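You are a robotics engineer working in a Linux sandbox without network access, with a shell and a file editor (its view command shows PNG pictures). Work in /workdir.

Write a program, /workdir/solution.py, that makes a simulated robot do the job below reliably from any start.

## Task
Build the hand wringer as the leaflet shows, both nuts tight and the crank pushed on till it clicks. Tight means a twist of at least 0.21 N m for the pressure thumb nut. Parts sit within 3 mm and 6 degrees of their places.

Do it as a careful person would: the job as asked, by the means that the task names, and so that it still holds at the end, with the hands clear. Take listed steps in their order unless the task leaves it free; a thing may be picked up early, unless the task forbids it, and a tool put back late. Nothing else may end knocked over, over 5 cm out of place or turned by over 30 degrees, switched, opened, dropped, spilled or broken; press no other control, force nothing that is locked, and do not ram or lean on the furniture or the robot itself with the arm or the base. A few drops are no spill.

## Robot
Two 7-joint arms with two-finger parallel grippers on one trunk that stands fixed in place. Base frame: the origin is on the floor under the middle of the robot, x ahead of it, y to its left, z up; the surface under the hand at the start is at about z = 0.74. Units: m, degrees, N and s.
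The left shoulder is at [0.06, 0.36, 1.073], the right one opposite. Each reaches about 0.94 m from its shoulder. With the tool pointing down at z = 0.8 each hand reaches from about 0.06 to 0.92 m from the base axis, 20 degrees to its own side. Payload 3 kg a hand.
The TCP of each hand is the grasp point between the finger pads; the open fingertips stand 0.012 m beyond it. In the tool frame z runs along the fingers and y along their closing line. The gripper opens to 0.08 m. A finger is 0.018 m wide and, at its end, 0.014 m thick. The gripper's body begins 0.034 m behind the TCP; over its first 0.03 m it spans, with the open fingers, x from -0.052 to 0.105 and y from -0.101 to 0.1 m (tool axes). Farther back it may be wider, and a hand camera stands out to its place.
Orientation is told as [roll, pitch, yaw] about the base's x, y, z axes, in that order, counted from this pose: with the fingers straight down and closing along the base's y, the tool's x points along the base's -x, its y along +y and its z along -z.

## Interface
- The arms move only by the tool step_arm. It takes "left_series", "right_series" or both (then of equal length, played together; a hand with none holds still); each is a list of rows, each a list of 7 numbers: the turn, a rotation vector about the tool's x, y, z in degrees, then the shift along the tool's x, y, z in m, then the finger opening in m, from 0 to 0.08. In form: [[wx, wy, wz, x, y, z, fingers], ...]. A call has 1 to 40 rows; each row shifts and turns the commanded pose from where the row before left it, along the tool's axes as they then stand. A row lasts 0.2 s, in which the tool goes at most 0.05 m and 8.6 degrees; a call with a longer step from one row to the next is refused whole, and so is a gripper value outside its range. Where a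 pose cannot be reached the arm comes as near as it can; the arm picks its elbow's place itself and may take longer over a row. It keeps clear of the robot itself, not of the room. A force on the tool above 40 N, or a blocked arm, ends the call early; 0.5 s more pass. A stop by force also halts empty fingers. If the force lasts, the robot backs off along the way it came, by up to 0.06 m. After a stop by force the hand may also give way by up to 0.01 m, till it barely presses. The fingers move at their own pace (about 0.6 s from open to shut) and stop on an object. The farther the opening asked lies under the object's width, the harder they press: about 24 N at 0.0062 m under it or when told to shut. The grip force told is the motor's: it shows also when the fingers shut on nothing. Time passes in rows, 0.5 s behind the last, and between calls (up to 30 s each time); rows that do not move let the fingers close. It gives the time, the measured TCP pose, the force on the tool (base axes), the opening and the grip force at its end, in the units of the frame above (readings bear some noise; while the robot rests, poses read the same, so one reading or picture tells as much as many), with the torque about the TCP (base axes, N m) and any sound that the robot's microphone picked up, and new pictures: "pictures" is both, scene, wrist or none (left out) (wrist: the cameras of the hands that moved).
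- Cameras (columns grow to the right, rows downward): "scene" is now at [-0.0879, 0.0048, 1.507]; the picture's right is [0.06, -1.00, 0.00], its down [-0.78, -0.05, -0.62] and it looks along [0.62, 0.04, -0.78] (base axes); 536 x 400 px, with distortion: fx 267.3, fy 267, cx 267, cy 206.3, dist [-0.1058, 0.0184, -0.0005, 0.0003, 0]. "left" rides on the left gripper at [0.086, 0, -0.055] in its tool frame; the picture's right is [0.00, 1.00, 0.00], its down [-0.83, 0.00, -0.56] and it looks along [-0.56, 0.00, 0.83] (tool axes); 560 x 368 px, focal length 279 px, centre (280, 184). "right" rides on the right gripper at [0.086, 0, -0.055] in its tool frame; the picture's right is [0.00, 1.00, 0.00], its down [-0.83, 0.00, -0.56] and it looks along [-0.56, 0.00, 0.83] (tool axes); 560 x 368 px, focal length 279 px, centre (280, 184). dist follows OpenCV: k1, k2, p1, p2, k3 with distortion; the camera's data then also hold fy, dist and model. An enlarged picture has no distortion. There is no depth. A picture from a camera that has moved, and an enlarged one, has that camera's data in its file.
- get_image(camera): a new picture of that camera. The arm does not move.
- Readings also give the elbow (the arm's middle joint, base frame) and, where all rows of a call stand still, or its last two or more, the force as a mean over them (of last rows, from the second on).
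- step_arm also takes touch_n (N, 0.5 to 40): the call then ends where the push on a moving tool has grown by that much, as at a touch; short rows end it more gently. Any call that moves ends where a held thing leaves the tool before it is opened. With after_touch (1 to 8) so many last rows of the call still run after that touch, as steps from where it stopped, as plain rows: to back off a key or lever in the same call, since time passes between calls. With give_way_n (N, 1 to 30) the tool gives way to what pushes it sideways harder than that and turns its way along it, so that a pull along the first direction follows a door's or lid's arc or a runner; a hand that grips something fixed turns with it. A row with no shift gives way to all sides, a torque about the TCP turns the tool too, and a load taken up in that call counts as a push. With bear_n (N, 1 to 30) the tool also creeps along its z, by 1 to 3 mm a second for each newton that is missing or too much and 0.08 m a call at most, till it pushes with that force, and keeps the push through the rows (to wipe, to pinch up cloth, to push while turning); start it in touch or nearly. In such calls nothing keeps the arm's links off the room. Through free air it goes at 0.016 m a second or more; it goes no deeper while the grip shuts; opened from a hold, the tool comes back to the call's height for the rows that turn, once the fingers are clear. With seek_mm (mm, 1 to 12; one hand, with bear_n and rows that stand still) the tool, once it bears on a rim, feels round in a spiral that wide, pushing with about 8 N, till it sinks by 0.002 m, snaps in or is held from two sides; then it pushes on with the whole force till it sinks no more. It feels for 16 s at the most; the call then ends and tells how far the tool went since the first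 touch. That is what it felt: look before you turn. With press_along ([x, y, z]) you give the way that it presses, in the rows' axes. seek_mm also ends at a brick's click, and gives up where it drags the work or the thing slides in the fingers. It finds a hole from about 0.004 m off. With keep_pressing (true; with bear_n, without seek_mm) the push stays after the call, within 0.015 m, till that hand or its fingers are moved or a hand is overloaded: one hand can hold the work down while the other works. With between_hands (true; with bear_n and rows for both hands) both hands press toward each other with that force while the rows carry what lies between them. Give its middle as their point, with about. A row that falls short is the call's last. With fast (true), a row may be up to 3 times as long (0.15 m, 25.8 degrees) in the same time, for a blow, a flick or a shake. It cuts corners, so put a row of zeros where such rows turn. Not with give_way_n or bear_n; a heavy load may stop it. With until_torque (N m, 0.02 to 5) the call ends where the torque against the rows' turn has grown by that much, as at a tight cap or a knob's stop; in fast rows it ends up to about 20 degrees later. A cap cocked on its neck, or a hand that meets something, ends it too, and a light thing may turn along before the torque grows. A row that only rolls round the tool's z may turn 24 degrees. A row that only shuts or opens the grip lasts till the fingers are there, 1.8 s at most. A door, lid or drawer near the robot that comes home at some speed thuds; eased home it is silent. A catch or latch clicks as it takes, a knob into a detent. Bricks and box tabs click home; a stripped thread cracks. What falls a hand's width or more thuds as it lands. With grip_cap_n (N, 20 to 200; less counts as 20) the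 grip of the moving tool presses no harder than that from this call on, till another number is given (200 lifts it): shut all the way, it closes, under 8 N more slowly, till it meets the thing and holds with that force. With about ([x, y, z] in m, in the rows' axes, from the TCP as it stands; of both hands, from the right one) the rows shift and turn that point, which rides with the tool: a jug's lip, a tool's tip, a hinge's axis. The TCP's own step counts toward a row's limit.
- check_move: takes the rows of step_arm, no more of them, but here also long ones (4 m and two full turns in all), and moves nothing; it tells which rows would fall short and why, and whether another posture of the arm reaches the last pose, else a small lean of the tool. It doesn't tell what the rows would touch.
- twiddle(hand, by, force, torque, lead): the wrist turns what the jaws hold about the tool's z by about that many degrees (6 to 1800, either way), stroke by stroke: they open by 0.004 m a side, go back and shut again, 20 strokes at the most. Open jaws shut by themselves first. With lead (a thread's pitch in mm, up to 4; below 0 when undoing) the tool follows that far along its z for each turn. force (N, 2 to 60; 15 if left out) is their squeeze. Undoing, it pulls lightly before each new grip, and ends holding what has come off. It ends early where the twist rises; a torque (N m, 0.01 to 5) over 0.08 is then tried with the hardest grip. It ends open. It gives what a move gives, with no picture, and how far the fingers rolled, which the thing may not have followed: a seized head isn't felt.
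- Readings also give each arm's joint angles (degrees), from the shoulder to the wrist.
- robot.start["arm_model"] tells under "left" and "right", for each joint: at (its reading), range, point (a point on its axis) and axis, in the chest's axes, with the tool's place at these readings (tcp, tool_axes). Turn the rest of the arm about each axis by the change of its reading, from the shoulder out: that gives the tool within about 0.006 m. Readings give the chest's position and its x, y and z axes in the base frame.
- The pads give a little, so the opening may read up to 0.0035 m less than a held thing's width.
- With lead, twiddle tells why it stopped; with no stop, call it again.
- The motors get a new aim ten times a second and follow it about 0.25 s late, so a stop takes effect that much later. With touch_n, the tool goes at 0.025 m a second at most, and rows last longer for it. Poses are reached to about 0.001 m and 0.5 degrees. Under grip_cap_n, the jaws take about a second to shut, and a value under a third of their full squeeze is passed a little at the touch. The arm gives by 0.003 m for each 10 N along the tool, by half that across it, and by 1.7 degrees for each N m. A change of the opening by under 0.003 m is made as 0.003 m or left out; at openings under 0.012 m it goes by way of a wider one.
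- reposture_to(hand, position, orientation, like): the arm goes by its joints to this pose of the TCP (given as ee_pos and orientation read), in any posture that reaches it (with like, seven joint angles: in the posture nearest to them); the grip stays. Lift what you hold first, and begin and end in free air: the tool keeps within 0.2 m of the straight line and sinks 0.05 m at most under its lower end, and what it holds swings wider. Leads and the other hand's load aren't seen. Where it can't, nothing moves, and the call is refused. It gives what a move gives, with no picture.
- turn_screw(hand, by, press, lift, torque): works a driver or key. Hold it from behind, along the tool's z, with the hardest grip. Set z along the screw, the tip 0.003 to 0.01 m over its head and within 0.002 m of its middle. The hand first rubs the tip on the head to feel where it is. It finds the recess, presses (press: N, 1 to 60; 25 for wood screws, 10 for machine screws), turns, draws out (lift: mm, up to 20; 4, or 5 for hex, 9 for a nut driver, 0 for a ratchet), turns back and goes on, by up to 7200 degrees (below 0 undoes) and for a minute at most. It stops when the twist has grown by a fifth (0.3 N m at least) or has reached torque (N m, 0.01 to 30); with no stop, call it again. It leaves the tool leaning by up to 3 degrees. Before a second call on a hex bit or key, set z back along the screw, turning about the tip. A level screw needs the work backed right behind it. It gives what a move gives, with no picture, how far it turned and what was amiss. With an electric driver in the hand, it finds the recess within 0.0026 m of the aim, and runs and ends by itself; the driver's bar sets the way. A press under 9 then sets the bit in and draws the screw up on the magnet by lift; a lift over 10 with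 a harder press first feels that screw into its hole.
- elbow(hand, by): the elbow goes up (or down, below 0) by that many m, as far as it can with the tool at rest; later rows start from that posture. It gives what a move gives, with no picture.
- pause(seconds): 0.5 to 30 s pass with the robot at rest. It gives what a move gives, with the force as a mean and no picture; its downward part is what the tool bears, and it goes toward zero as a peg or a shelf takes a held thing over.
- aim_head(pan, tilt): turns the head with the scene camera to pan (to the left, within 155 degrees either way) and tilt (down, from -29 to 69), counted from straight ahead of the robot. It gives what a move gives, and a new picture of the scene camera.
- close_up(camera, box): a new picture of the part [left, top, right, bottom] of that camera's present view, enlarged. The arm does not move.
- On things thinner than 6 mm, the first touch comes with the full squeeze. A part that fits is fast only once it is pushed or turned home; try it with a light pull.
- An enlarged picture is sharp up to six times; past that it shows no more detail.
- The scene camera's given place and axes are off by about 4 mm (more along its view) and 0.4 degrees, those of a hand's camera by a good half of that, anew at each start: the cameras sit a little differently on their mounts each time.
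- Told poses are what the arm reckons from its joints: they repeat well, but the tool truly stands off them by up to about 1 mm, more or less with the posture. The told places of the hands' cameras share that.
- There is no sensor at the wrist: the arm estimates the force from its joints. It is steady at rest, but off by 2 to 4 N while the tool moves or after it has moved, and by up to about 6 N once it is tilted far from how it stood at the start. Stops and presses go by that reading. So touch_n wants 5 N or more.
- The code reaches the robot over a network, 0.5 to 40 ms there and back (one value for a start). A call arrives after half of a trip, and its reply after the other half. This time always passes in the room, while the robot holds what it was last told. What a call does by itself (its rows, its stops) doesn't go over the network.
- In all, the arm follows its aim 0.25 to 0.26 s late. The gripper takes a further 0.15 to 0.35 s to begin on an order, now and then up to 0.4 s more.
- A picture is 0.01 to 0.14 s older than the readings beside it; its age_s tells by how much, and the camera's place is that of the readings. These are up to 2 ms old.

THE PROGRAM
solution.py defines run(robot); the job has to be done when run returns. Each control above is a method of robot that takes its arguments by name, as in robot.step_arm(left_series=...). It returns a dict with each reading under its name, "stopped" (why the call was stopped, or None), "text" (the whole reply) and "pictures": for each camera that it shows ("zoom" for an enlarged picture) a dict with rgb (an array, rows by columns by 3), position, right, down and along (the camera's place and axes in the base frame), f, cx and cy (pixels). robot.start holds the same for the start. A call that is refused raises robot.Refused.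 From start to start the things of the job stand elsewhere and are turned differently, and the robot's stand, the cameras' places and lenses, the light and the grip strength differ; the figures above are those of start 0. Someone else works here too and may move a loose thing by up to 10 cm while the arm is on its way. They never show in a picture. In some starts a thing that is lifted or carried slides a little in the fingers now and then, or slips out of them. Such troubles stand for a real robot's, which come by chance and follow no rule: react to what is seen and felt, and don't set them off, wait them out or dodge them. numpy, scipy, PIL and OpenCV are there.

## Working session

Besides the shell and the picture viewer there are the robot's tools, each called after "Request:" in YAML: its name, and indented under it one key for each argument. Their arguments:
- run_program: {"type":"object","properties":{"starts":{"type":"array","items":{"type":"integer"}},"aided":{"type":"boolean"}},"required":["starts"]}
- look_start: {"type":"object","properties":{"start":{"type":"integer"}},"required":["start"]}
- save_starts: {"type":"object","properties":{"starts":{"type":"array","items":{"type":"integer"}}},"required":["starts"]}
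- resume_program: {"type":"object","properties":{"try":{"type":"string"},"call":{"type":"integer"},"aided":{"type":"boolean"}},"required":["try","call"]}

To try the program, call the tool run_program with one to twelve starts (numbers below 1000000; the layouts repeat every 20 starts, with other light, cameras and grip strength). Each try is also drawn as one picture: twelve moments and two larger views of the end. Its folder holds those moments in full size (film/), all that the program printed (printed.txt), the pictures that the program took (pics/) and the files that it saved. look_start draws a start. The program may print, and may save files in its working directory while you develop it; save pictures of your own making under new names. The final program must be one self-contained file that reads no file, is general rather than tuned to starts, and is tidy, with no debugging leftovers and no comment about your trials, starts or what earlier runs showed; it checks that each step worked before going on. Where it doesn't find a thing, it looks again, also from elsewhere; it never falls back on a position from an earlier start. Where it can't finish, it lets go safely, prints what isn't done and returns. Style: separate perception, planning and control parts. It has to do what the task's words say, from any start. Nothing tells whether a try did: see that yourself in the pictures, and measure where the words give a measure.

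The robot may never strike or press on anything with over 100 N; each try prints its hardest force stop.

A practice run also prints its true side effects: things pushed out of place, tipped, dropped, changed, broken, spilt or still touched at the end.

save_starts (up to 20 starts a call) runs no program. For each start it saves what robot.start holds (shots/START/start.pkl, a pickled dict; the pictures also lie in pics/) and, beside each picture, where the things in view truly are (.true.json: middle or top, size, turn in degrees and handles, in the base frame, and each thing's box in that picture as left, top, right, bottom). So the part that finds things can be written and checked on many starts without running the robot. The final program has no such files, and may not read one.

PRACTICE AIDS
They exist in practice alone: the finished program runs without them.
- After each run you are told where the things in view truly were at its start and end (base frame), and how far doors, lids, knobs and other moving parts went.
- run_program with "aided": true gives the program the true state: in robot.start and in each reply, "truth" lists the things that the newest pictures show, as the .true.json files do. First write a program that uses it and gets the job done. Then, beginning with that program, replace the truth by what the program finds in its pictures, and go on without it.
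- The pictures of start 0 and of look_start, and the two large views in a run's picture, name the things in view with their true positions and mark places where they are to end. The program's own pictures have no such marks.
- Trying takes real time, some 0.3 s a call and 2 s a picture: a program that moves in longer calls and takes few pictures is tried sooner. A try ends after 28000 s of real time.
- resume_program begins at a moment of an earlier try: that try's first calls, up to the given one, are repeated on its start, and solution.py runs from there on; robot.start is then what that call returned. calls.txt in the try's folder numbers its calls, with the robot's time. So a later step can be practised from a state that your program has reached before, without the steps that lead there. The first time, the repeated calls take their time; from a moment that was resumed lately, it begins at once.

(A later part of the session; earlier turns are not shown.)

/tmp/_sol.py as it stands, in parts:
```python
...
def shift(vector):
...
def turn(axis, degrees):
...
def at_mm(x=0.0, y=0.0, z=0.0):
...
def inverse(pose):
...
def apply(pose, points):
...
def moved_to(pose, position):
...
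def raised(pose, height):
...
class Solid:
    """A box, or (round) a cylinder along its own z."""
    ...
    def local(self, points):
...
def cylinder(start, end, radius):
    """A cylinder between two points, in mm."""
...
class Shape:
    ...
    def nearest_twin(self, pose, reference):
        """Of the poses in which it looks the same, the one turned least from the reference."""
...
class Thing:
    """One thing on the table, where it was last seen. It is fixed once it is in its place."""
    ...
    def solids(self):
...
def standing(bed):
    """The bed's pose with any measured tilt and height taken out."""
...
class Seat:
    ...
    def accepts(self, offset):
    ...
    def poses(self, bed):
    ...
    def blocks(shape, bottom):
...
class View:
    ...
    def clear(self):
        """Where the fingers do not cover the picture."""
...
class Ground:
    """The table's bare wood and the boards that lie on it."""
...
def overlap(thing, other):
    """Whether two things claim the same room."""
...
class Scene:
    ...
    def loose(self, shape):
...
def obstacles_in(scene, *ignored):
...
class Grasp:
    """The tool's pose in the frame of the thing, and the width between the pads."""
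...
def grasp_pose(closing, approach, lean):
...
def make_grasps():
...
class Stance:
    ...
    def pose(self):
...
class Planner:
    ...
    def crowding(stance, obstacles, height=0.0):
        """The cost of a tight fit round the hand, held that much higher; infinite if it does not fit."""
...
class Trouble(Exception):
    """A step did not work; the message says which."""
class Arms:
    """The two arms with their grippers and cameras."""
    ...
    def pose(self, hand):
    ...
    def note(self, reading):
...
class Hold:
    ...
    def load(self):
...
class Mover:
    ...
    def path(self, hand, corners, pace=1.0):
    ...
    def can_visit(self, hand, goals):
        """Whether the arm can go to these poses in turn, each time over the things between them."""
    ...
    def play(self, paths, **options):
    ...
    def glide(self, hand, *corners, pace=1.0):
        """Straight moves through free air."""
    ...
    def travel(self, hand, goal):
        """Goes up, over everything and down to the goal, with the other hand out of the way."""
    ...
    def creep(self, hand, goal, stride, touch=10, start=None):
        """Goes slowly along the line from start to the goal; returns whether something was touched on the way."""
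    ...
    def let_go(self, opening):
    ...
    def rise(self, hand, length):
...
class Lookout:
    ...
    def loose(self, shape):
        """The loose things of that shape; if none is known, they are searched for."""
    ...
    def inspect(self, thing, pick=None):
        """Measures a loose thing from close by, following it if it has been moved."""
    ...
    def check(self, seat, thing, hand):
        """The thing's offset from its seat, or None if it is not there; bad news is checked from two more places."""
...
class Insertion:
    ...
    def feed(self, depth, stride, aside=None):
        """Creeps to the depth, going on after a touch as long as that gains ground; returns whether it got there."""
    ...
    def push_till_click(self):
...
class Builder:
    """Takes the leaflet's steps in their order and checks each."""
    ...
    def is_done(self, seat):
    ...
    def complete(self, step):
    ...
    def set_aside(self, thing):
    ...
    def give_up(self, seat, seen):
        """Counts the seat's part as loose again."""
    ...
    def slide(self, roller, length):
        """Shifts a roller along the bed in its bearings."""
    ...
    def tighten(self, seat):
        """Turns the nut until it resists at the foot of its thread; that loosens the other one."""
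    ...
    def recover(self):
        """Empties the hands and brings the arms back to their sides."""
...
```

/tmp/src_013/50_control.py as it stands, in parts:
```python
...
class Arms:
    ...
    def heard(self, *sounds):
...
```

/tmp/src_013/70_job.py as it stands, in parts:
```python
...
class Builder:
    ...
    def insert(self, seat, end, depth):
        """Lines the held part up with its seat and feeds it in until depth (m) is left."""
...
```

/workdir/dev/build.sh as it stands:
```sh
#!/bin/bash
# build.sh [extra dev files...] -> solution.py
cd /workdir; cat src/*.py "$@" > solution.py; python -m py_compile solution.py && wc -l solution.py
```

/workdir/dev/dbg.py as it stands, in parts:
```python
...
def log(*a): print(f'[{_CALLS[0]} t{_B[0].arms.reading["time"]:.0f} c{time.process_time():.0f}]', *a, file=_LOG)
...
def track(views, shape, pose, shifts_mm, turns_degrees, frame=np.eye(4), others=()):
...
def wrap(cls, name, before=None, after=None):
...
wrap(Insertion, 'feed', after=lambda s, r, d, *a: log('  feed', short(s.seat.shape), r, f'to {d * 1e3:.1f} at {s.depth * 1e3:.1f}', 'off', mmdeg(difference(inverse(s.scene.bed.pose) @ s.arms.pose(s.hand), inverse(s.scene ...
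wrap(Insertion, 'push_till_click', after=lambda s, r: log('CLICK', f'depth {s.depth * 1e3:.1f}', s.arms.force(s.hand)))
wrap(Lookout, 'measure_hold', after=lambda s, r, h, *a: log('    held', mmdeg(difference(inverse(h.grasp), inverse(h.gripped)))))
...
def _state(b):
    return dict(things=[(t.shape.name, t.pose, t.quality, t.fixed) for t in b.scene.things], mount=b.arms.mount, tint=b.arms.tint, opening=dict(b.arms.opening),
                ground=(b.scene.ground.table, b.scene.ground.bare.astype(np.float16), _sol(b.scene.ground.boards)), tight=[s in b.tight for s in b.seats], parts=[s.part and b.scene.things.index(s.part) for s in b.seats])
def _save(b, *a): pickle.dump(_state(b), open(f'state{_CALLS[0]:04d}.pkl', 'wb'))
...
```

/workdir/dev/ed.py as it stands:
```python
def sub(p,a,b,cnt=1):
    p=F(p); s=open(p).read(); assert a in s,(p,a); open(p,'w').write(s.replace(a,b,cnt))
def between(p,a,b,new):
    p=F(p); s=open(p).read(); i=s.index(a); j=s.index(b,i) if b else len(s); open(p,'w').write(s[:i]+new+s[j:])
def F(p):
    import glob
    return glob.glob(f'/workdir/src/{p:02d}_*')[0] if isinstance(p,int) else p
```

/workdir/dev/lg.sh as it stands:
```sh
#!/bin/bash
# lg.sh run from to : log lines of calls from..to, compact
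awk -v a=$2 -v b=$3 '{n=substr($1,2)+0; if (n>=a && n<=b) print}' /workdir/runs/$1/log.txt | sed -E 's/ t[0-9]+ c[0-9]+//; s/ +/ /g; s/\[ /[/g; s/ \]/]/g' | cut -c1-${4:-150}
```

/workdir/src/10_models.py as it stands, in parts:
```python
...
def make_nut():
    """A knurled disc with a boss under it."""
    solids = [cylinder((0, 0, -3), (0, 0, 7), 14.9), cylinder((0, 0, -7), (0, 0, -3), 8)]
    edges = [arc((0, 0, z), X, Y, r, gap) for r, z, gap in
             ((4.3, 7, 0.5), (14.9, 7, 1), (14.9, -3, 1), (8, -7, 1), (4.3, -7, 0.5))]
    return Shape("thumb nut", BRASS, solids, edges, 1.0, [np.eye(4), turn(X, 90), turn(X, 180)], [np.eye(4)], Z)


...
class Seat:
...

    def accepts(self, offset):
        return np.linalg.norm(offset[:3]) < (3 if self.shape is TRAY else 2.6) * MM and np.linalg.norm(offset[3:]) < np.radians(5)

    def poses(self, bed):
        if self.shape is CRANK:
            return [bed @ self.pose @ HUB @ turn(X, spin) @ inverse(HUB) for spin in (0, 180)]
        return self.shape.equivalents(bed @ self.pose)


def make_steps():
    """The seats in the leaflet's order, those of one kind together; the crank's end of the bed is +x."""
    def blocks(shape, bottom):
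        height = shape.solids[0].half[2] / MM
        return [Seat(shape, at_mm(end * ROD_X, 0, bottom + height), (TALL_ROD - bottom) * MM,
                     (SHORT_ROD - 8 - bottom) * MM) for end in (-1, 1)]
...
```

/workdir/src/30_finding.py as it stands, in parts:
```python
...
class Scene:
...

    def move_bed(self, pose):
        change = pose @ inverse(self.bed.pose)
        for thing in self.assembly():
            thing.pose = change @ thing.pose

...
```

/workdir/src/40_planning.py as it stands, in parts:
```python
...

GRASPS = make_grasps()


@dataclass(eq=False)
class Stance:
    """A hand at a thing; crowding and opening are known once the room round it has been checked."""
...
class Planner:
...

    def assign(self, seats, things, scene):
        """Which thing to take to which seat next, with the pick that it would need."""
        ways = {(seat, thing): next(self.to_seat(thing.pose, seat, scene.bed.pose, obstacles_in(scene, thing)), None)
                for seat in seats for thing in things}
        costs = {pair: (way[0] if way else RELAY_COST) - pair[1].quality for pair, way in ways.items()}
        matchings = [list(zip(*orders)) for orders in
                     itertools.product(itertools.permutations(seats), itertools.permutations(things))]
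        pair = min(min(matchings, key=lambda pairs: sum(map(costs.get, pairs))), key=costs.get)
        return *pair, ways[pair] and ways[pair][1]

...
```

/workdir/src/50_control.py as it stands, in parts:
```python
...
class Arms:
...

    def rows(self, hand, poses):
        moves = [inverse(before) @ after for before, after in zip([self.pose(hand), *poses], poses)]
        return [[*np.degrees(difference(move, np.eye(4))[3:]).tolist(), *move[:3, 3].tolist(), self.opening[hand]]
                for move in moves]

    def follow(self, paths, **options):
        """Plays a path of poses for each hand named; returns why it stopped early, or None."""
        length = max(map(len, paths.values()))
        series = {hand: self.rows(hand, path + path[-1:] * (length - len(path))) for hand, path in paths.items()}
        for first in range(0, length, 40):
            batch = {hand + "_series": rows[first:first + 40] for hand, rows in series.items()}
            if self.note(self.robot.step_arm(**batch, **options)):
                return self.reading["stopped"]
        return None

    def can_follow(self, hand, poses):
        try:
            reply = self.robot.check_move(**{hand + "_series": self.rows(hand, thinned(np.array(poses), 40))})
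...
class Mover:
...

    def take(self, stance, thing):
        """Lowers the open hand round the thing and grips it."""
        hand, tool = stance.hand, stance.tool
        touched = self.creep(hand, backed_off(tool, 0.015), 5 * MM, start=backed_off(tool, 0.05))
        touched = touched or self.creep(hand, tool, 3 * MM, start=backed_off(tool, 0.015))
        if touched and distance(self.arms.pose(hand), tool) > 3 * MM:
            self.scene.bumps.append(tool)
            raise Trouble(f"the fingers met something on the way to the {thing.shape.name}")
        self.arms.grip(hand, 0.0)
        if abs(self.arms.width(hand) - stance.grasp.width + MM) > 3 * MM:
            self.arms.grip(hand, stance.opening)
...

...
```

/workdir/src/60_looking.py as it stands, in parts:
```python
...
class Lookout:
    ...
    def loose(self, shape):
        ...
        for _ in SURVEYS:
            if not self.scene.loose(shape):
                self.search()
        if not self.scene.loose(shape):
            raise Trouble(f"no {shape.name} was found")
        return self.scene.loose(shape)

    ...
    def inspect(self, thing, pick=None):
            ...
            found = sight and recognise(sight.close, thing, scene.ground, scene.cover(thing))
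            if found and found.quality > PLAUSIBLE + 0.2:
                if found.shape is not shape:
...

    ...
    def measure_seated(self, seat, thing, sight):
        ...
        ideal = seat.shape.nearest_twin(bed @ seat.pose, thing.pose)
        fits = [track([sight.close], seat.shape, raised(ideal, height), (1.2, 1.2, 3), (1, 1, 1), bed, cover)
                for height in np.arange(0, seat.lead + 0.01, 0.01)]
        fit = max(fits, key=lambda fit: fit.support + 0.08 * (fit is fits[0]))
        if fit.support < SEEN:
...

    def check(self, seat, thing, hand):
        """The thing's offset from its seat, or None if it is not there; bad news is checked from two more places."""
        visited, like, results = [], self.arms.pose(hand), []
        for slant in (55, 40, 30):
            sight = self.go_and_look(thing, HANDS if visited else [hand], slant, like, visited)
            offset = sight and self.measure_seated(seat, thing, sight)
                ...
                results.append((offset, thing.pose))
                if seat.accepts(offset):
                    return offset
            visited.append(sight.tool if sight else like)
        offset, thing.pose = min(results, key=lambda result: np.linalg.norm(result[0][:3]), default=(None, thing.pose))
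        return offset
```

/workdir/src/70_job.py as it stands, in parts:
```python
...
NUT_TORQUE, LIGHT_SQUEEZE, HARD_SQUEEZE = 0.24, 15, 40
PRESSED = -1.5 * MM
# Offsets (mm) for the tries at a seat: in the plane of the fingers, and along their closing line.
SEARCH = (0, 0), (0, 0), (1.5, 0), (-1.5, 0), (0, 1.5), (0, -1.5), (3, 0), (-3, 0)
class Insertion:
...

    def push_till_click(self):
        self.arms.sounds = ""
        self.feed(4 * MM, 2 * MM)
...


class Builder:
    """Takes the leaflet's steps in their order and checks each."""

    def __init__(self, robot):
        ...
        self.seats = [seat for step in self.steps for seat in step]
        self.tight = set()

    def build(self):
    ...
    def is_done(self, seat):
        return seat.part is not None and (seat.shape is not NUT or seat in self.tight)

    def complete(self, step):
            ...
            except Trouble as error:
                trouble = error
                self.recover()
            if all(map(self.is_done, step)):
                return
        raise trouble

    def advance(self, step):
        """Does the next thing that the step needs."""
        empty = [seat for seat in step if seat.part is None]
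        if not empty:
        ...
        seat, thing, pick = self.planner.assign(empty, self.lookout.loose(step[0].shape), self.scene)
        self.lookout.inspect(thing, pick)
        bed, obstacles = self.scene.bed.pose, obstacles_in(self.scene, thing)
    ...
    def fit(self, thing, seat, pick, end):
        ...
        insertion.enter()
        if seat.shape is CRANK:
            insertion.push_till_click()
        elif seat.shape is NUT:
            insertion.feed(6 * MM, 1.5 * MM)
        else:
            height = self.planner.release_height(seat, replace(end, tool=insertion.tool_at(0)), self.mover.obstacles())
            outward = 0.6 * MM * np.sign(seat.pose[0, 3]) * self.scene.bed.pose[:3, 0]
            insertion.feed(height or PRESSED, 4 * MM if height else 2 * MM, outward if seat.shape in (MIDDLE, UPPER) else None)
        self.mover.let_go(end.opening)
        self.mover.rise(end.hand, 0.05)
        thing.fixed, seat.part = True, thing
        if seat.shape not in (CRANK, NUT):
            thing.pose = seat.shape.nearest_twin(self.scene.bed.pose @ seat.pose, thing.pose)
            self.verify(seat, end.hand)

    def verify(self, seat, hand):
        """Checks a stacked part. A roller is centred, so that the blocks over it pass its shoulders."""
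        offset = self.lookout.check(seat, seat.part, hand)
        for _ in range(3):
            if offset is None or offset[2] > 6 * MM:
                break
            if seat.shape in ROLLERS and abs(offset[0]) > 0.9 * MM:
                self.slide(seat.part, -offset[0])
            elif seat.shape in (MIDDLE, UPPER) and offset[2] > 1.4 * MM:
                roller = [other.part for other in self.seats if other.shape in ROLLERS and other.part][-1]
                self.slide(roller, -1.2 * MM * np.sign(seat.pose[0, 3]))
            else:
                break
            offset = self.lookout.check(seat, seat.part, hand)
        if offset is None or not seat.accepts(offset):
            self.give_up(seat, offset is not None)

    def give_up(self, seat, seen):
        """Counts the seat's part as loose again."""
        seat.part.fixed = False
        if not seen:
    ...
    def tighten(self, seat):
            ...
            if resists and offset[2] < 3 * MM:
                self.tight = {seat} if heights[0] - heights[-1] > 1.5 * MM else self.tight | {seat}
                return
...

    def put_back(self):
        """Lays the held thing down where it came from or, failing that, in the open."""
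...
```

View /tmp/k.png

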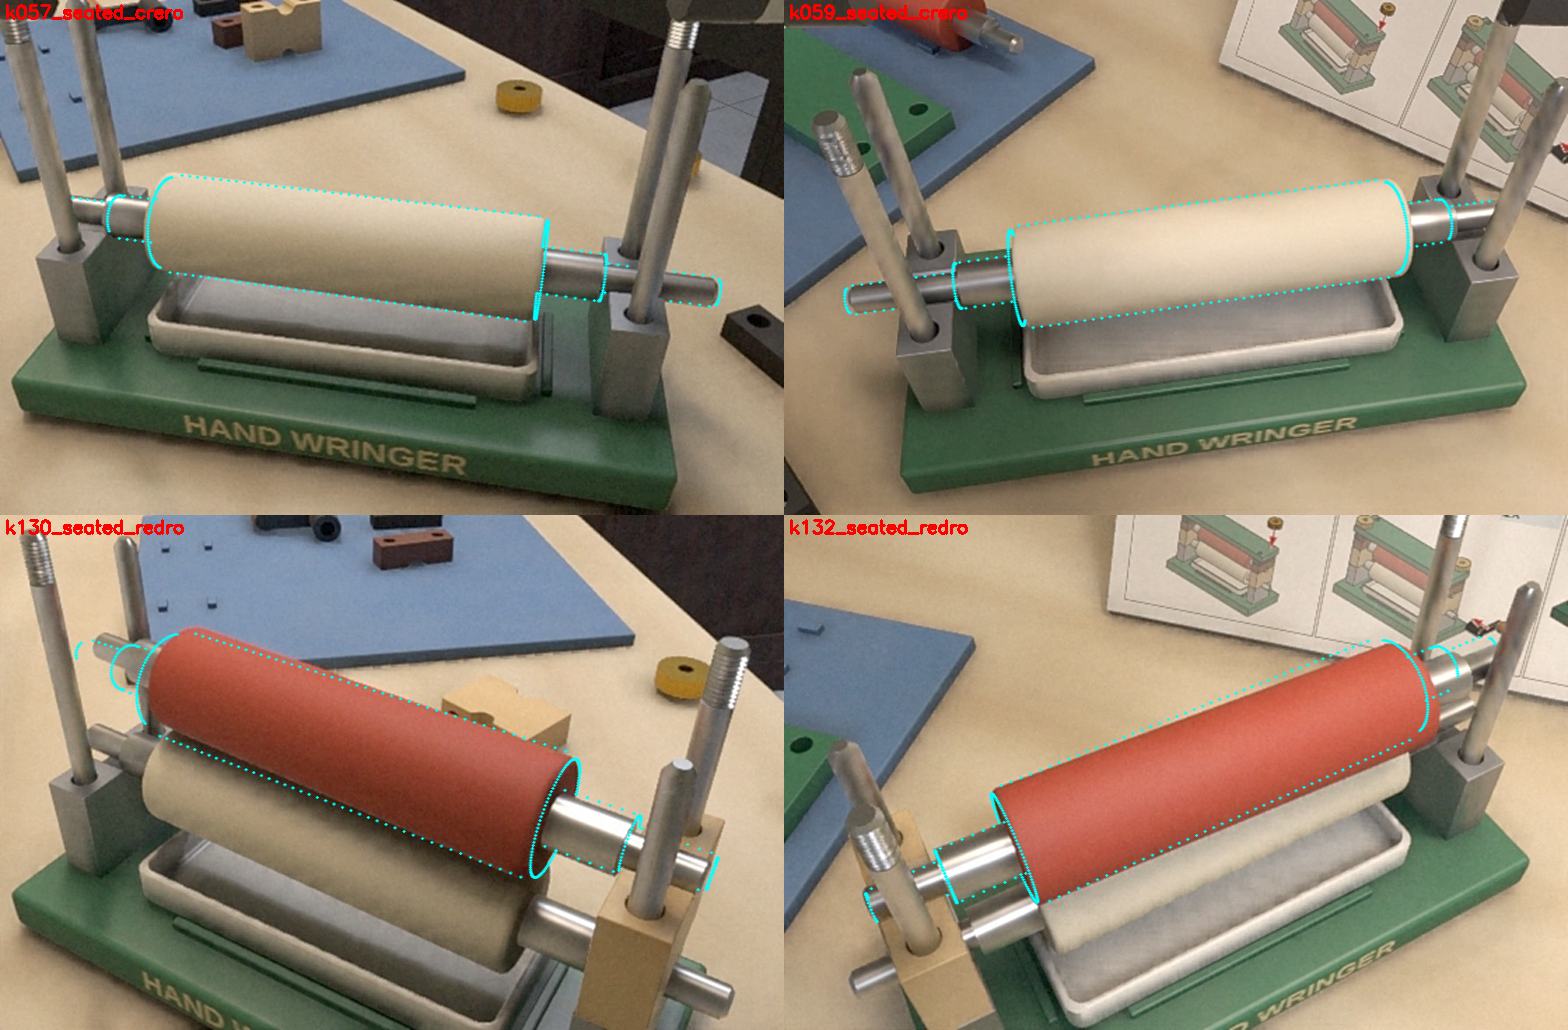

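```bash
cd /workdir && dev/lg.sh 015_start52 715 900 150 | grep -vE "creep free|wrist|measure_hold|confirm" | head -60; grep -h CLICK runs/01[345]_*/log.txt | cut -c1-100
```

```text
[719] k182 recognise cracr -> cracr q=1.06 [606.39 -340.6 759.53] d [-0.4 -0.19 0.03 0.09 0.03 -0.25] flat
[720] WAY advance right pick [0.61 -0.33 0.77] yaw 90 lean 20 open 0.041 w 0.021 cost 0.9 end [0.62 -0.03 0.8] yaw 91 lean 20 open 0.041 cost 0.9
[729] held [-0.25 -0.16 -0.15 -0.48 0.06 0.01]
[733] held [-0.24 -0.16 -0.14 -0.53 0.06 0.05]
[733] k186 find_bed bedbe s=0.81 n=118 [0.15 -0.51 -0.18 0.04 0.03 0.19]
[736] held [-0.24 -0.16 -0.15 -0.54 0.08 0.09]
[736] k188 find_bed bedbe s=0.67 n=122 [0.93 0.29 0.13 -0.01 -0.03 0.03]
[738] feed cracr True to 10.0 at 10.1 off [-0. -0.17 -0.02 -0.01 -0.04 -0.11]
[739] feed cracr True to 4.0 at 4.2 off [-0. -0.37 -0.02 -0.01 -0.04 -0.11]
[754] MISS cracr depth -5.4 lead 17
[755] TROUBLE in push_till_click : the crank does not click
[755] recover cracr
[759] creep TOUCH [0.37 -0.52 1.51 0.22 0.05 -0.3] F [-0.3 0.2 0.7] w 0.0198
[768] k189 recognise cracr -> cracr q=1.05 [606.7 -343.5 759.57] d [-0.08 -2.27 0.05 -0.28 -0.05 0.45] flat
[769] WAY advance right pick [0.61 -0.34 0.77] yaw 90 lean 20 open 0.041 w 0.021 cost 0.9 end [0.62 -0.03 0.8] yaw 91 lean 20 open 0.041 cost 0.9
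[778] held [-0.23 -0.2 -0.16 -0.18 0.05 -0.25]
[782] held [-0.25 -0.2 -0.18 -0.12 0.03 -0.28]
[782] k193 find_bed bedbe s=0.78 n=118 [-0.79 -0.82 -0.18 0.07 0.04 0.27]
[785] held [-0.23 -0.21 -0.18 -0.12 0.04 -0.26]
[785] k195 find_bed bedbe s=0.81 n=122 [-0.59 0.08 -0.1 0.05 0.04 0.17]
[787] creep TOUCH [0.27 -4.94 -0.17 0.11 0.08 0.07] F [-0.4 0.1 -1.7] w 0.0198
[787] feed cracr False to 10.0 at 14.9 off [0.01 0.16 -0.17 -0.08 0.11 0.07]
[787] MISS cracr depth 14.9 lead 17
[791] held [-0.29 -0.27 -0.1 -0.52 0.01 -0.83]
[791] k197 find_bed bedbe s=0.80 n=120 [0.57 -0.15 -0. 0.09 0.08 -0.19]
[793] feed cracr True to 10.0 at 10.5 off [0. -0.23 -0.18 0.06 -0. 0.12]
[794] feed cracr True to 4.0 at 4.0 off [0.01 -0.2 -0.19 0.06 0.1 0.12]
[809] MISS cracr depth -6.4 lead 17
[810] TROUBLE in push_till_click : the crank does not click
[810] recover cracr
[823] k198 recognise cracr -> cracr q=1.05 [607.11 -346.43 759.47] d [0.02 -2.85 0.19 -0.14 -0.31 -0.22] flat
[824] WAY advance right pick [0.61 -0.34 0.76] yaw 90 lean 20 open 0.041 w 0.021 cost 0.9 end [0.62 -0.03 0.8] yaw 91 lean 20 open 0.041 cost 0.9
[833] held [-0.24 -0.17 -0.23 0.04 0.05 0.02]
[837] held [-0.24 -0.16 -0.25 0.08 0.04 0.04]
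[837] k202 find_bed bedbe s=0.81 n=114 [-0.66 0.19 -0.16 0.06 0.04 0.14]
[840] held [-0.25 -0.16 -0.23 0.06 0.04 0.01]
[840] k204 find_bed bedbe s=0.79 n=120 [0.62 -0.38 -0.12 0.07 0.08 -0.12]
[842] creep TOUCH [0.68 -4.79 0. -0.01 0.06 -0.14] F [-0.3 0.1 -1.] w 0.0198
[842] feed cracr False to 10.0 at 14.8 off [-0. 0.58 0.01 -0.06 -0.01 -0.14]
[842] MISS cracr depth 14.8 lead 17
[846] held [-0.4 -0.31 -0.15 -0.31 0.04 -0.84]
[846] k206 find_bed bedbe s=0.79 n=124 [0.06 0.04 0. 0.05 0.07 -0.12]
[848] feed cracr True to 10.0 at 9.9 off [0. 0.5 0. -0.13 0.01 -0.2]
[849] feed cracr True to 4.0 at 4.5 off [0. 0.1 -0.5 -0.13 0.01 -0.2]
[864] MISS cracr depth -6.1 lead 17
[865] TROUBLE in push_till_click : the crank does not click
[865] recover cracr
[869] creep TOUCH [0.67 0.12 1.57 0.17 0.19 -0.1] F [0.4 0.6 1.5] w 0.0198
[878] k207 recognise cracr -> cracr q=1.06 [607.69 -348.15 759.55] d [-0.09 -1.93 -0.01 -0.19 -0.17 -0.01] flat
[879] WAY advance right pick [0.61 -0.34 0.77] yaw 90 lean 20 open 0.041 w 0.021 cost 0.9 end [0.62 -0.03 0.8] yaw 91 lean 20 open 0.041 cost 0.9
[888] held [-0.33 -0.16 -0.36 -0.16 0.08 -0.07]
[892] held [-0.33 -0.16 -0.36 -0.13 0.07 -0.07]
[892] k211 find_bed bedbe s=0.78 n=116 [-0.22 0.45 -0.27 0.04 0.01 -0.18]
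[895] held [-0.31 -0.17 -0.36 -0.15 0.07 -0.03]
[895] k213 find_bed bedbe s=0.77 n=124 [0.13 0.04 -0.27 0.03 0.02 -0.09]
[897] feed cracr True to 10.0 at 9.7 off [-0.01 0.19 -0.01 -0.3 -0.11 0.16]
[898] feed cracr True to 4.0 at 5.1 off [-0. 0.25 -0.21 -0.3 -0.01 0.16]
[658 t1229 c93] CLICK depth -0.2 [ -4.1 -11.6   1.5]
[607 t1212 c81] CLICK depth -4.1 [-13.4  -4.1   0.4]
[696 t1340 c104] CLICK depth -1.0 [-12.1   8.1  -0.7]
[696 t1275 c110] CLICK depth -3.1 [ -3.2 -11.9  -1.4]
[652 t1354 c91] CLICK depth -1.6 [-12.9  -6.1  -0.9]
[777 t1490 c101] CLICK depth 0.2 [-4.4 -9.1 -0.4]
[907 t1685 c119] CLICK depth -1.2 [ 2.4 -8.3 -1.1]
[635 t1365 c89] CLICK depth 0.2 [ 7.4 -7.1 -1.4]
```

```bash
cd /workdir && python - <<'EOF'
import pickle,numpy as np
s=pickle.load(open('/workdir/runs/015_start52/state0714.pkl','rb'))
b=[t for t in s['things'] if t[0]=='bed'][0][1]
open('/tmp/exp1.py','w').write(f'''
import numpy as np
from scipy.spatial.transform import Rotation
np.set_printoptions(precision=1, suppress=True)
def run(robot):
    r = robot.start; hand='right'; out = np.array({b[:3,0].tolist()})
    R = Rotation.from_euler('xyz', r[hand+'_orientation'], degrees=True).as_matrix() @ np.diag([-1,1,-1])
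    p0 = np.array(r[hand+'_ee_pos']); B = np.array({b[:3,:3].tolist()})
    def truth(r):
        t = r.get('truth') or []
        t = t if isinstance(t, list) else t.get('things', [])
        return [(x['name'][:6], x['centre']) for x in t if x['name'] in ('crank', 'wringer bed', 'cream drive roller')]
    for k in range(18):
        r = robot.step_arm(right_series=[[0,0,0,*(R.T @ (-0.0015*out)).tolist(), 0.0]], **(dict(pictures='both') if k%4==0 else {{}}))
        print(k, (np.array(r[hand+'_ee_pos'])-p0)@B*1e3, np.array(r[hand+'_wrist_force'])@B, r[hand+'_width'], r['stopped'] or '', [l for l in r['text'].splitlines() if 'heard' in l], truth(r) if k%4==0 else '')
''')
EOF
cp /tmp/exp1.py solution.py
```

```text
(no output)
```

Request:
resume_program:
  try: "015_start52"
  call: 739
  aided: true

```text
start 52: the program ran to its end; ended at 1505 s after 18 calls; force stops 0; side effects: wr crank is still touched; picture: runs/020_start52/film.png
truly, at the start (base frame, m): wringer bed middle [0.58, 0.122, 0.815], turned -90.0 degrees; lower bearing block middle [0.436, 0.028, 0.759], turned -17.0 degrees; middle bearing block middle [0.502, 0.362, 0.767], turned -87.0 degrees; top bearing block middle [0.527, 0.426, 0.758], turned -173.0 degrees; rubber buffer middle [0.392, 0.203, 0.746], turned 51.0 degrees; lower bearing block middle [0.401, -0.286, 0.768], turned -117.0 degrees; middle bearing block middle [0.516, -0.185, 0.767], turned 92.0 degrees; top bearing block middle [0.502, -0.229, 0.758], turned 64.0 degrees; rubber buffer middle [0.493, -0.296, 0.755], turned 88.0 degrees; drip tray middle [0.585, -0.184, 0.756], turned -90.0 degrees; cream drive roller middle [0.664, -0.24, 0.767], turned 0.0 degrees; red top roller middle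 [0.666, 0.408, 0.767], turned 3.0 degrees; top bar middle [0.587, 0.404, 0.755], turned -87.0 degrees; pressure thumb nut middle [0.704, 0.183, 0.747], turned -82.0 degrees; pressure thumb nut middle [0.42, -0.425, 0.747], turned 105.0 degrees; crank middle [0.584, -0.325, 0.759], turned 67.0 degrees
truly, at the end (base frame, m): wringer bed middle [0.577, 0.126, 0.815], turned -89.0 degrees; lower bearing block middle [0.578, 0.028, 0.779], turned 91.0 degrees; middle bearing block middle [0.576, 0.224, 0.816], turned -90.0 degrees; top bearing block middle [0.576, 0.224, 0.843], turned 91.0 degrees; rubber buffer middle [0.577, 0.224, 0.858], turned 91.0 degrees; lower bearing block middle [0.576, 0.224, 0.779], turned -90.0 degrees; middle bearing block middle [0.579, 0.028, 0.816], turned 91.0 degrees; drip tray middle [0.577, 0.125, 0.767], turned -89.0 degrees; cream drive roller middle [0.577, 0.119, 0.797], turned 1.0 degrees; red top roller middle [0.577, 0.126, 0.834], turned 1.0 degrees; top bar middle [0.577, 0.127, 0.87], turned -89.0 degrees; pressure thumb nut middle [0.558, 0.224, 0.883], turned -51.0 degrees; pressure thumb nut middle [0.596, 0.028, 0.883], turned 94.0 degrees; crank middle [0.604, -0.017, 0.797], turned 46.0 degrees; wringer crank board middle [0.55, -0.24, 0.747], turned -90.0 degrees; wringer leaflet middle [0.868, 0.084, 0.873], turned -85.0 degrees
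0 [-0.2  0.1  0. ] [ 1.9 -0.  -1.2] 0.0198  [] [('wringe', [0.577, 0.123, 0.815]), ('cream ', [0.578, 0.115, 0.797]), ('crank', [0.601, -0.026, 0.797])]
1 [-1.4  0.2  0. ] [ 3.7 -0.2 -1.8] 0.0198  [] 
2 [-1.9  0.5 -0.1] [ 6.2 -0.6 -1.3] 0.0198  [] 
3 [-2.4  0.8 -0.2] [ 8.4 -0.3 -2.3] 0.0198  [] 
4 [-2.9  0.8 -0.1] [ 9.3  1.1 -0.8] 0.0202  [] [('wringe', [0.577, 0.123, 0.815]), ('cream ', [0.578, 0.116, 0.797]), ('crank', [0.602, -0.024, 0.797])]
5 [-4.2  0.6  0. ] [10.   0.5 -1.6] 0.0202  [] 
6 [-5.2  1.1 -0.4] [11.2  1.6 -2.1] 0.0205  [] 
7 [-5.6  1.3 -0.4] [12.6  1.5 -2.1] 0.0205  [] 
8 [-6.6  1.5  0.1] [13.7  1.7 -2. ] 0.0209  [] [('wringe', [0.577, 0.123, 0.815]), ('cream ', [0.577, 0.116, 0.797]), ('crank', [0.602, -0.022, 0.797])]
9 [-7.3  2.1  0. ] [15.4  2.6 -1.2] 0.0209  [] 
10 [-7.7  2.3 -0.1] [16.5  2.1 -0. ] 0.0209  [] 
11 [-8.1  2.4 -0.1] [18.7  2.1 -1.6] 0.0212  [] 
12 [-8.7  2.8 -0.3] [21.   2.4 -0. ] 0.0212  [] [('wringe', [0.577, 0.123, 0.815]), ('cream ', [0.577, 0.116, 0.797]), ('crank', [0.603, -0.021, 0.797])]
13 [-9.4  3.5  0. ] [23.3  3.7 -1.1] 0.0212  [] 
14 [-9.8  3.5  0. ] [25.6  3.7 -1.3] 0.0212  [] 
15 [-9.9  3.7  0.1] [27.7  3.6 -1.1] 0.0212  [] 
16 [-10.1   4.1   0.1] [30.1  4.4 -0.7] 0.0212  [] [('wringe', [0.577, 0.123, 0.815]), ('cream ', [0.578, 0.116, 0.797]), ('crank', [0.604, -0.02, 0.797])]
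17 [-13.2   3.6   0. ] [28.7  3.3 -0.6] 0.0212  []
```

```bash
cd /workdir
cat > /tmp/p.py <<'EOF'
exec(open('/workdir/dev/ed.py').read())
# models
sub(10, "cylinder((0, 0, -7), (0, 0, -3), 8)]", "cylinder((0, 0, -7), (0, 0, -3), 8.6)]")
sub(10, "(14.9, -3, 1), (8, -7, 1),", "(14.9, -3, 1), (8.6, -7, 1),")
between(10, "    def accepts(self", "    def poses(self, bed)", '''    def accepts(self, offset):
        near = np.linalg.norm(offset[:3]) < (3 if self.shape is TRAY else 2.6) * MM
        return near and np.linalg.norm(offset[3:]) < np.radians(5) and not self.is_propped(offset)

    def is_propped(self, offset):
        """Whether a roller's shoulder holds the part up: the roller itself, or a block on it."""
        return self.shape in (*ROLLERS, MIDDLE, UPPER) and 1.4 * MM < offset[2] < 10 * MM

    def lodgings(self):
        """The offsets at which the part may have come to rest, home first."""
        propped = [at_mm(-side * 1.2, 0, 2.3) @ turn(Y, side * 1.3) for side in (-1, 1) if self.shape in ROLLERS]
        return [shift(height * Z) for height in np.arange(0, self.lead + 0.01, 0.01)] + propped

''')
# finding
sub(30, '''    def move_bed(self, pose):''', '''    def strays(self):
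        """The loose things that lie on the bed or hang on its rods, the highest first."""
        found = [thing for thing in self.things if not thing.fixed
                 and np.all(np.abs(self.bed.solids()[0].local(thing.pose[:3, 3])[:2]) < BED.solids[0].half[:2])]
        return sorted(found, key=lambda thing: -thing.pose[2, 3])

    def fix(self, thing):
        """Counts the thing as built in; what was thought to lie in its room is forgotten."""
        thing.fixed = True
        self.things = [other for other in self.things if other.fixed or not overlap(other, thing)]

    def move_bed(self, pose):''')
# looking
sub(60, '''        fits = [track([sight.close], seat.shape, raised(ideal, height), (1.2, 1.2, 3), (1, 1, 1), bed, cover)
                for height in np.arange(0, seat.lead + 0.01, 0.01)]
''', '''        frame = moved_to(bed, ideal[:3, 3])
        starts = [frame @ lodging @ inverse(frame) @ ideal for lodging in seat.lodgings()]
        fits = [track([sight.close], seat.shape, start, (1.2, 1.2, 3), (1, 1, 1), bed, cover) for start in starts]
''')
sub(60, "bad news is checked from two more places.", "bad news is checked from other places.")
sub(60, '''        for slant in (55, 40, 30):
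''', '''        for slant in (55, 40, 30, 60, 45):
''')
sub(60, '''                if seat.accepts(offset):
                    return offset
''', '''                if seat.accepts(offset):
                    return offset
            if len(results) > 2:
                break
''')
sub(60, "found.quality > PLAUSIBLE + 0.2:", "found.quality > PLAUSIBLE + 0.14:")
sub(60, '''        if not self.scene.loose(shape):
            raise Trouble(f"no {shape.name} was found")''', '''        if not self.scene.loose(shape):
            self.scene.mistakes.clear()
            raise Trouble(f"no {shape.name} was found")''')
# planning
sub(40, "GRASPS = make_grasps()\n", '''GRASPS = make_grasps()
# The shut fingers with the edge of their tips on the back of the crank's hub.
POKES = [Grasp(HUB @ at_mm(-23.9) @ grasp_pose(side * Y, -Z, lean) @ at_mm(-9 * side, 0, -12), 0.0, cost)
         for side, lean, cost in ((-1, -30, 0), (-1, -22, 0.5), (-1, -40, 0.2), (1, 45, 1))]
''')
sub(40, '''    def assign(self, seats''', '''    def at_hub(self, seat, bed, obstacles):
        """The stances in which the shut fingers can push the crank home, best first."""
        stances = self.stances(CRANK, seat.poses(standing(bed))[:1], 50, POKES)
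        return [stance for stance in stances if self.crowding(stance, obstacles) < np.inf]

    def assign(self, seats''')
# control
sub(50, '''            if self.note(self.robot.step_arm(**batch, **options)):
                return self.reading["stopped"]
''', '''            try:
                if self.note(self.robot.step_arm(**batch, **options)):
                    return self.reading["stopped"]
            except self.robot.Refused as refusal:
                raise Trouble(f"a move was refused: {refusal}") from None
''')
sub(50, '''    def take(self, stance, thing):''', '''    def push_till_click(self, hand, way, most):
        """Pushes along the way with at most that force, then eases off; returns whether a click was heard."""
        def advance(length):
            self.play({hand: [shift(length * way) @ self.arms.pose(hand)]})
            return (resting - self.arms.force(hand)) @ way

        resting, force = self.arms.force(hand), 0.0
        for _ in range(20):
            if force < most and not self.arms.heard_click():
                force = advance(1.5 * MM)
        advance(-max(0.0, force) * 0.3 * MM)
        return self.arms.heard_click()

    def take(self, stance, thing):''')
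sub(50, '''    def rows(self, hand, poses):''', '''    def heard_click(self):
        return "snap" in self.sounds or "click" in self.sounds

    def rows(self, hand, poses):''')
# job
between(70, "\n    def push_till_click(self):", "\n\nclass Builder", "")
sub(70, "        self.tight = set()\n", "        self.fast = set()  # the seats of the nuts that are tight and of the crank once it has clicked\n")
sub(70, "(seat.shape is not NUT or seat in self.tight)", "(seat.shape not in (NUT, CRANK) or seat in self.fast)")
sub(70, "self.tight = {seat} if heights[0] - heights[-1] > 1.5 * MM else self.tight | {seat}", "self.fast = {seat} if heights[0] - heights[-1] > 1.5 * MM else self.fast | {seat}")
sub(70, '''                trouble = error
                self.recover()
''', '''                trouble = error
                with contextlib.suppress(Trouble):
                    self.recover()
''')
between(70, "        empty = [seat for seat in step if seat.part is None]", "        self.lookout.inspect(thing, pick)", '''        shape, strays = step[0].shape, self.scene.strays()
        empty = [seat for seat in step if seat.part is None]
        if not empty:
            seat = next(seat for seat in step if not self.is_done(seat))
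            return self.tighten(seat) if shape is NUT else self.push_home(seat)
        if strays and strays[0].shape is not shape:
            return self.set_aside(strays[0])
        seat, thing, pick = self.planner.assign(empty, strays[:1] or self.lookout.loose(shape), self.scene)
''')
sub(70, '''        if seat.shape is CRANK:
            insertion.push_till_click()
''', '''        if seat.shape is CRANK:
            self.arms.sounds = ""
            insertion.feed(4 * MM, 2 * MM)
            if self.mover.push_till_click(end.hand, -insertion.way_out, HANDLE_PUSH):
                self.fast.add(seat)
''')
between(70, "        self.mover.let_go(end.opening)\n", "    def give_up", '''        self.mover.let_go(end.opening)
        seat.part = thing
        self.scene.fix(thing)
        self.mover.rise(end.hand, 0.05)
        if seat.shape not in (CRANK, NUT):
            thing.pose = seat.shape.nearest_twin(self.scene.bed.pose @ seat.pose, thing.pose)
            self.verify(seat, end.hand)

    def verify(self, seat, hand):
        """Checks a stacked part. A roller is centred, so that its shoulders pass between the blocks."""
        offset = self.lookout.check(seat, seat.part, hand)
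        for _ in range(4):
            if offset is None:
                break
            roller = next((other.part for other in self.seats[::-1] if other.shape in ROLLERS and other.part), None)
            if seat.is_propped(offset):
                high_end = seat.pose[0, 3] or offset[0] - 0.08 * offset[4]
                self.slide(roller, -1.3 * MM * np.sign(high_end))
            elif seat.shape in ROLLERS and abs(offset[0]) > 0.9 * MM and offset[2] < 10 * MM:
                self.slide(roller, -0.85 * offset[0])
            else:
                break
            offset = self.lookout.check(seat, seat.part, hand)
        if offset is None or not seat.accepts(offset):
            self.give_up(seat, offset is not None)

''')
sub(70, '''    def put_back(self):''', '''    def push_home(self, seat):
        """Pushes the crank, which sits on its shaft, straight on with the fingertips."""
        stances = self.planner.at_hub(seat, self.scene.bed.pose, obstacles_in(self.scene, seat.part))
        stance = next((stance for stance in stances if self.mover.can_visit(stance.hand, [stance.tool])), None)
        if stance is None:
            raise Trouble("no hand reaches the crank's hub")
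        hand, way_out = stance.hand, self.scene.bed.pose[:3, :3] @ seat.way_out
        before = shift(seat.lead * way_out) @ stance.tool
        self.arms.opening[hand], self.arms.sounds = 0.0, ""
        self.mover.travel(hand, before)
        touched = self.mover.creep(hand, shift(-5 * MM * way_out) @ stance.tool, 2 * MM, 6)
        if touched and self.mover.push_till_click(hand, -way_out, HUB_PUSH):
            self.fast.add(seat)
        self.mover.glide(hand, before, pace=0.3)
        self.mover.rise(hand, 0.05)
        if not touched:
            self.give_up(seat, False)
        if seat not in self.fast:
            raise Trouble("the crank does not click")

    def put_back(self):''')
sub(70, "PRESSED = -1.5 * MM\n", "HANDLE_PUSH, HUB_PUSH = 15, 28\nPRESSED = -1.5 * MM\n")
D='/workdir/dev/dbg.py'
sub(D, "wrap(Insertion, 'push_till_click', after=lambda s, r: log('CLICK', f'depth {s.depth * 1e3:.1f}', s.arms.force(s.hand)))", "wrap(Mover, 'push_till_click', after=lambda s, r, h, w, m: log('CLICK' if r else 'NOCLICK', m, s.arms.force(h), apply(inverse(s.scene.bed.pose), s.arms.pose(h)[:3, 3]) * 1e3))")
sub(D, "tight=[s in b.tight for s in b.seats]", "tight=[s in b.fast for s in b.seats]")
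EOF
python /tmp/p.py && cat > dev/mkresume.py <<'EOF'
# mkresume.py run_dir call -> dev/resume.py (append to the debug build; resume_program at that call)
import sys, pickle, zlib, base64, numpy as np
s = pickle.load(open(f'/workdir/runs/{sys.argv[1]}/state{int(sys.argv[2]):04d}.pkl', 'rb'))
st = pickle.load(open('/workdir/shots/0/start.pkl', 'rb'))
s['start'] = {k: v for k, v in st.items() if k in ('arm_model', 'left_joint angles', 'right_joint angles')}
blob = base64.b85encode(zlib.compress(pickle.dumps(s), 9)).decode()
open('/workdir/dev/resume.py', 'w').write(f'''
import base64, zlib
_S = pickle.loads(zlib.decompress(base64.b85decode({blob!r})))
_CALLS[0] = {int(sys.argv[2])}
def _arms_init(self, robot):
    self.robot, self.reading, self.sounds = robot, dict(robot.start), ""
    robot.start = {{**robot.start, **_S['start']}}
    self.opening, self.mount, self.tint = _S['opening'], _S['mount'], _S['tint']
Arms.__init__ = _arms_init
def _build(self):
    shapes = {{s.name: s for s in [*KIT, LEAFLET]}}; sc = self.scene
    sc.things = [Thing(shapes[n], p, q, f) for n, p, q, f in _S['things']]
    sc.bed = next(t for t in sc.things if t.shape is BED)
    sc.ground = Ground.__new__(Ground); sc.ground.table = _S['ground'][0]; sc.ground.bare = _S['ground'][1].astype(np.float32); sc.ground.boards = [Solid(*b) for b in _S['ground'][2]]
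    for seat, i, t in zip(self.seats, _S['parts'], _S['tight']):
        seat.part = None if i is None else sc.things[i]
        if t: self.fast.add(seat)
    for step in self.steps:
        if not all(map(self.is_done, step)): self.complete(step)
Builder.build = _build
''')
print(len(blob))
EOF
ls runs/015_start52/ | grep state | tail -6 | tr '\n' ' '; cat dev/opt.py; python dev/mkresume.py 015_start52 714 && dev/build.sh dev/dbg.py dev/resume.py && python - <<'EOF'
import sys; sys.path.insert(0,'/workdir')
import os; os.chdir('/tmp')
from solution import *
for g in POKES:
    t = at_mm(161.5,43,57.5) @ g.pose
    print((t[:3,3]*1e3).round(1), t[:3,0].round(2), t[:3,2].round(2), [(apply(t,np.array([x,0,12])*MM)*1e3).round(1) for x in (-9,9)])
EOF
```

```text
state0673.pkl state0702.pkl state0714.pkl state0764.pkl state0819.pkl state0874.pkl UPTO=3
49974
2440 solution.py
[151.4   0.   63.4] [ 0.87  0.   -0.5 ] [-0.5   0.   -0.87] [array([137.6,   0. ,  57.5]), array([153.2,   0. ,  48.5])]
[150.4   0.   65.3] [ 0.93  0.   -0.37] [-0.37  0.   -0.93] [array([137.6,   0. ,  57.5]), array([154.3,   0. ,  50.8])]
[152.2   0.   60.9] [ 0.77  0.   -0.64] [-0.64  0.   -0.77] [array([137.6,   0. ,  57.5]), array([151.4,   0. ,  45.9])]
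[152.4   0.   59.6] [-0.71  0.    0.71] [-0.71  0.   -0.71] [array([150.3,   0. ,  44.8]), array([137.6,   0. ,  57.5])]
```

Request:
resume_program:
  try: "015_start52"
  call: 714

```text
start 52: the program ran to its end; ended at 1525 s after 54 calls; force stops 0; side effects: none; picture: runs/021_start52/film.png
truly, at the start (base frame, m): wringer bed middle [0.58, 0.122, 0.815], turned -90.0 degrees; lower bearing block middle [0.436, 0.028, 0.759], turned -17.0 degrees; middle bearing block middle [0.502, 0.362, 0.767], turned -87.0 degrees; top bearing block middle [0.527, 0.426, 0.758], turned -173.0 degrees; rubber buffer middle [0.392, 0.203, 0.746], turned 51.0 degrees; lower bearing block middle [0.401, -0.286, 0.768], turned -117.0 degrees; middle bearing block middle [0.516, -0.185, 0.767], turned 92.0 degrees; top bearing block middle [0.502, -0.229, 0.758], turned 64.0 degrees; rubber buffer middle [0.493, -0.296, 0.755], turned 88.0 degrees; drip tray middle [0.585, -0.184, 0.756], turned -90.0 degrees; cream drive roller middle [0.664, -0.24, 0.767], turned 0.0 degrees; red top roller middle [0.666, 0.408, 0.767], turned 3.0 degrees; top bar middle [0.587, 0.404, 0.755], turned -87.0 degrees; pressure thumb nut middle [0.704, 0.183, 0.747], turned -82.0 degrees; pressure thumb nut middle [0.42, -0.425, 0.747], turned 105.0 degrees; crank middle [0.584, -0.325, 0.759], turned 67.0 degrees
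truly, at the end (base frame, m): wringer bed middle [0.577, 0.123, 0.815], turned -90.0 degrees; lower bearing block middle [0.578, 0.025, 0.779], turned 90.0 degrees; middle bearing block middle [0.577, 0.221, 0.816], turned -90.0 degrees; top bearing block middle [0.577, 0.221, 0.843], turned 90.0 degrees; rubber buffer middle [0.577, 0.221, 0.858], turned 90.0 degrees; lower bearing block middle [0.577, 0.221, 0.779], turned -90.0 degrees; middle bearing block middle [0.578, 0.025, 0.816], turned 90.0 degrees; drip tray middle [0.577, 0.122, 0.767], turned -89.0 degrees; cream drive roller middle [0.577, 0.116, 0.797], turned 0.0 degrees; red top roller middle [0.577, 0.124, 0.834], turned 0.0 degrees; top bar middle [0.577, 0.124, 0.87], turned -90.0 degrees; pressure thumb nut middle [0.559, 0.221, 0.883], turned -51.0 degrees; pressure thumb nut middle [0.596, 0.025, 0.883], turned 94.0 degrees; crank middle [0.579, -0.024, 0.776], turned -180.0 degrees
cpu 5 MB 135 misses 0 troubles 0
```

```bash
cd /workdir && dev/lg.sh 021_start52 730 900 150 | grep -vE "wrist|measure_hold|confirm" | head -60
```

```text
[733] held [-0.16 -0.23 -0.01 -0.36 0.04 -0.17]
[733] k005 find_bed bedbe s=0.84 n=120 [0.26 -0.68 -0.29 0.08 0.05 0.44]
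[736] held [-0.14 -0.22 -0. -0.4 0.06 -0.12]
[736] k007 find_bed bedbe s=0.71 n=118 [0.59 0.26 -0.02 -0.03 -0.03 -0.24]
[738] creep free [0.15 0.71 -0. -0.04 0.08 0.16] F [0. 0.3 -0.6] w 0.0198
[738] feed cracr True to 10.0 at 9.3 off [-0. 0.16 -0. -0.08 -0.04 0.16]
[739] creep free [-0.12 0. -0.4 0. 0. 0.1] F [0.1 0.4 -0.8] w 0.0198
[739] feed cracr True to 4.0 at 4.0 off [-0. 0.04 -0.4 -0.08 -0.04 0.26]
[750] NOCLICK 15 [2.1 -7.4 -0.6] [151.16 44.02 62.71]
[756] creep TOUCH [-0.14 -8.64 0.21 -0. 0.26 -0.04] F [2. -1.2 -0.6] w 0.0
[762] TEXT heard: snap
[763] CLICK 28 [-0.2 -7.8 -1.8] [153.29 0.88 63.93]
[765] recover None
[768] END
```

```bash
cd /workdir; ls runs/015_start45/ | grep state | tail -22 | tr '\n' ' '
```

```text
state0411.pkl state0440.pkl state0470.pkl state0500.pkl state0530.pkl state0560.pkl state0599.pkl state0619.pkl state0647.pkl state0688.pkl state0758.pkl state0828.pkl state0898.pkl state0968.pkl state1038.pkl state1108.pkl state1178.pkl state1248.pkl state1318.pkl state1388.pkl state1458.pkl state1528.pkl 
```

```bash
cd /workdir && python dev/mkresume.py 015_start45 647 && dev/build.sh dev/dbg.py dev/resume.py
```

```text
44927
2440 solution.py
```

Request:
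resume_program:
  try: "015_start45"
  call: 647

```text
start 45: the program ran to its end; ended at 1176 s after 153 calls; force stops 0; side effects: none; picture: runs/022_start45/film.png
truly, at the start (base frame, m): wringer bed middle [0.655, 0.16, 0.815], turned -167.0 degrees; lower bearing block middle [0.485, 0.333, 0.768], turned 90.0 degrees; middle bearing block middle [0.568, 0.414, 0.767], turned -87.0 degrees; top bearing block middle [0.566, 0.47, 0.758], turned -87.0 degrees; rubber buffer middle [0.568, 0.365, 0.755], turned -175.0 degrees; lower bearing block middle [0.555, -0.025, 0.749], turned 73.0 degrees; middle bearing block middle [0.551, -0.155, 0.767], turned -88.0 degrees; top bearing block middle [0.553, -0.211, 0.758], turned -88.0 degrees; rubber buffer middle [0.556, -0.267, 0.755], turned -88.0 degrees; drip tray middle [0.637, -0.132, 0.756], turned -88.0 degrees; cream drive roller middle [0.719, -0.185, 0.767], turned 2.0 degrees; red top roller middle [0.733, 0.458, 0.767], turned 3.0 degrees; top bar middle [0.654, 0.455, 0.755], turned -87.0 degrees; pressure thumb nut middle [0.467, 0.176, 0.747], turned 120.0 degrees; pressure thumb nut middle [0.494, 0.072, 0.747], turned -47.0 degrees; crank middle [0.643, -0.273, 0.759], turned 69.0 degrees
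truly, at the end (base frame, m): wringer bed middle [0.655, 0.16, 0.815], turned -167.0 degrees; lower bearing block middle [0.559, 0.138, 0.779], turned 13.0 degrees; middle bearing block middle [0.559, 0.138, 0.816], turned 13.0 degrees; top bearing block middle [0.559, 0.138, 0.843], turned 13.0 degrees; rubber buffer middle [0.559, 0.138, 0.858], turned 14.0 degrees; drip tray middle [0.655, 0.161, 0.767], turned 13.0 degrees; cream drive roller middle [0.646, 0.158, 0.797], turned -77.0 degrees; red top roller middle [0.655, 0.16, 0.834], turned 103.0 degrees; top bar middle [0.654, 0.161, 0.87], turned 14.0 degrees; pressure thumb nut middle [0.42, 0.144, 0.747], turned 119.0 degrees; pressure thumb nut middle [0.563, 0.12, 0.891], turned -6.0 degrees; crank middle [0.643, -0.273, 0.759], turned 69.0 degrees
Stopped: no grasp takes the thumb nut where it has to go. Not done: thumb nut, thumb nut, crank.
cpu 125 MB 339 misses 0 troubles 16
```

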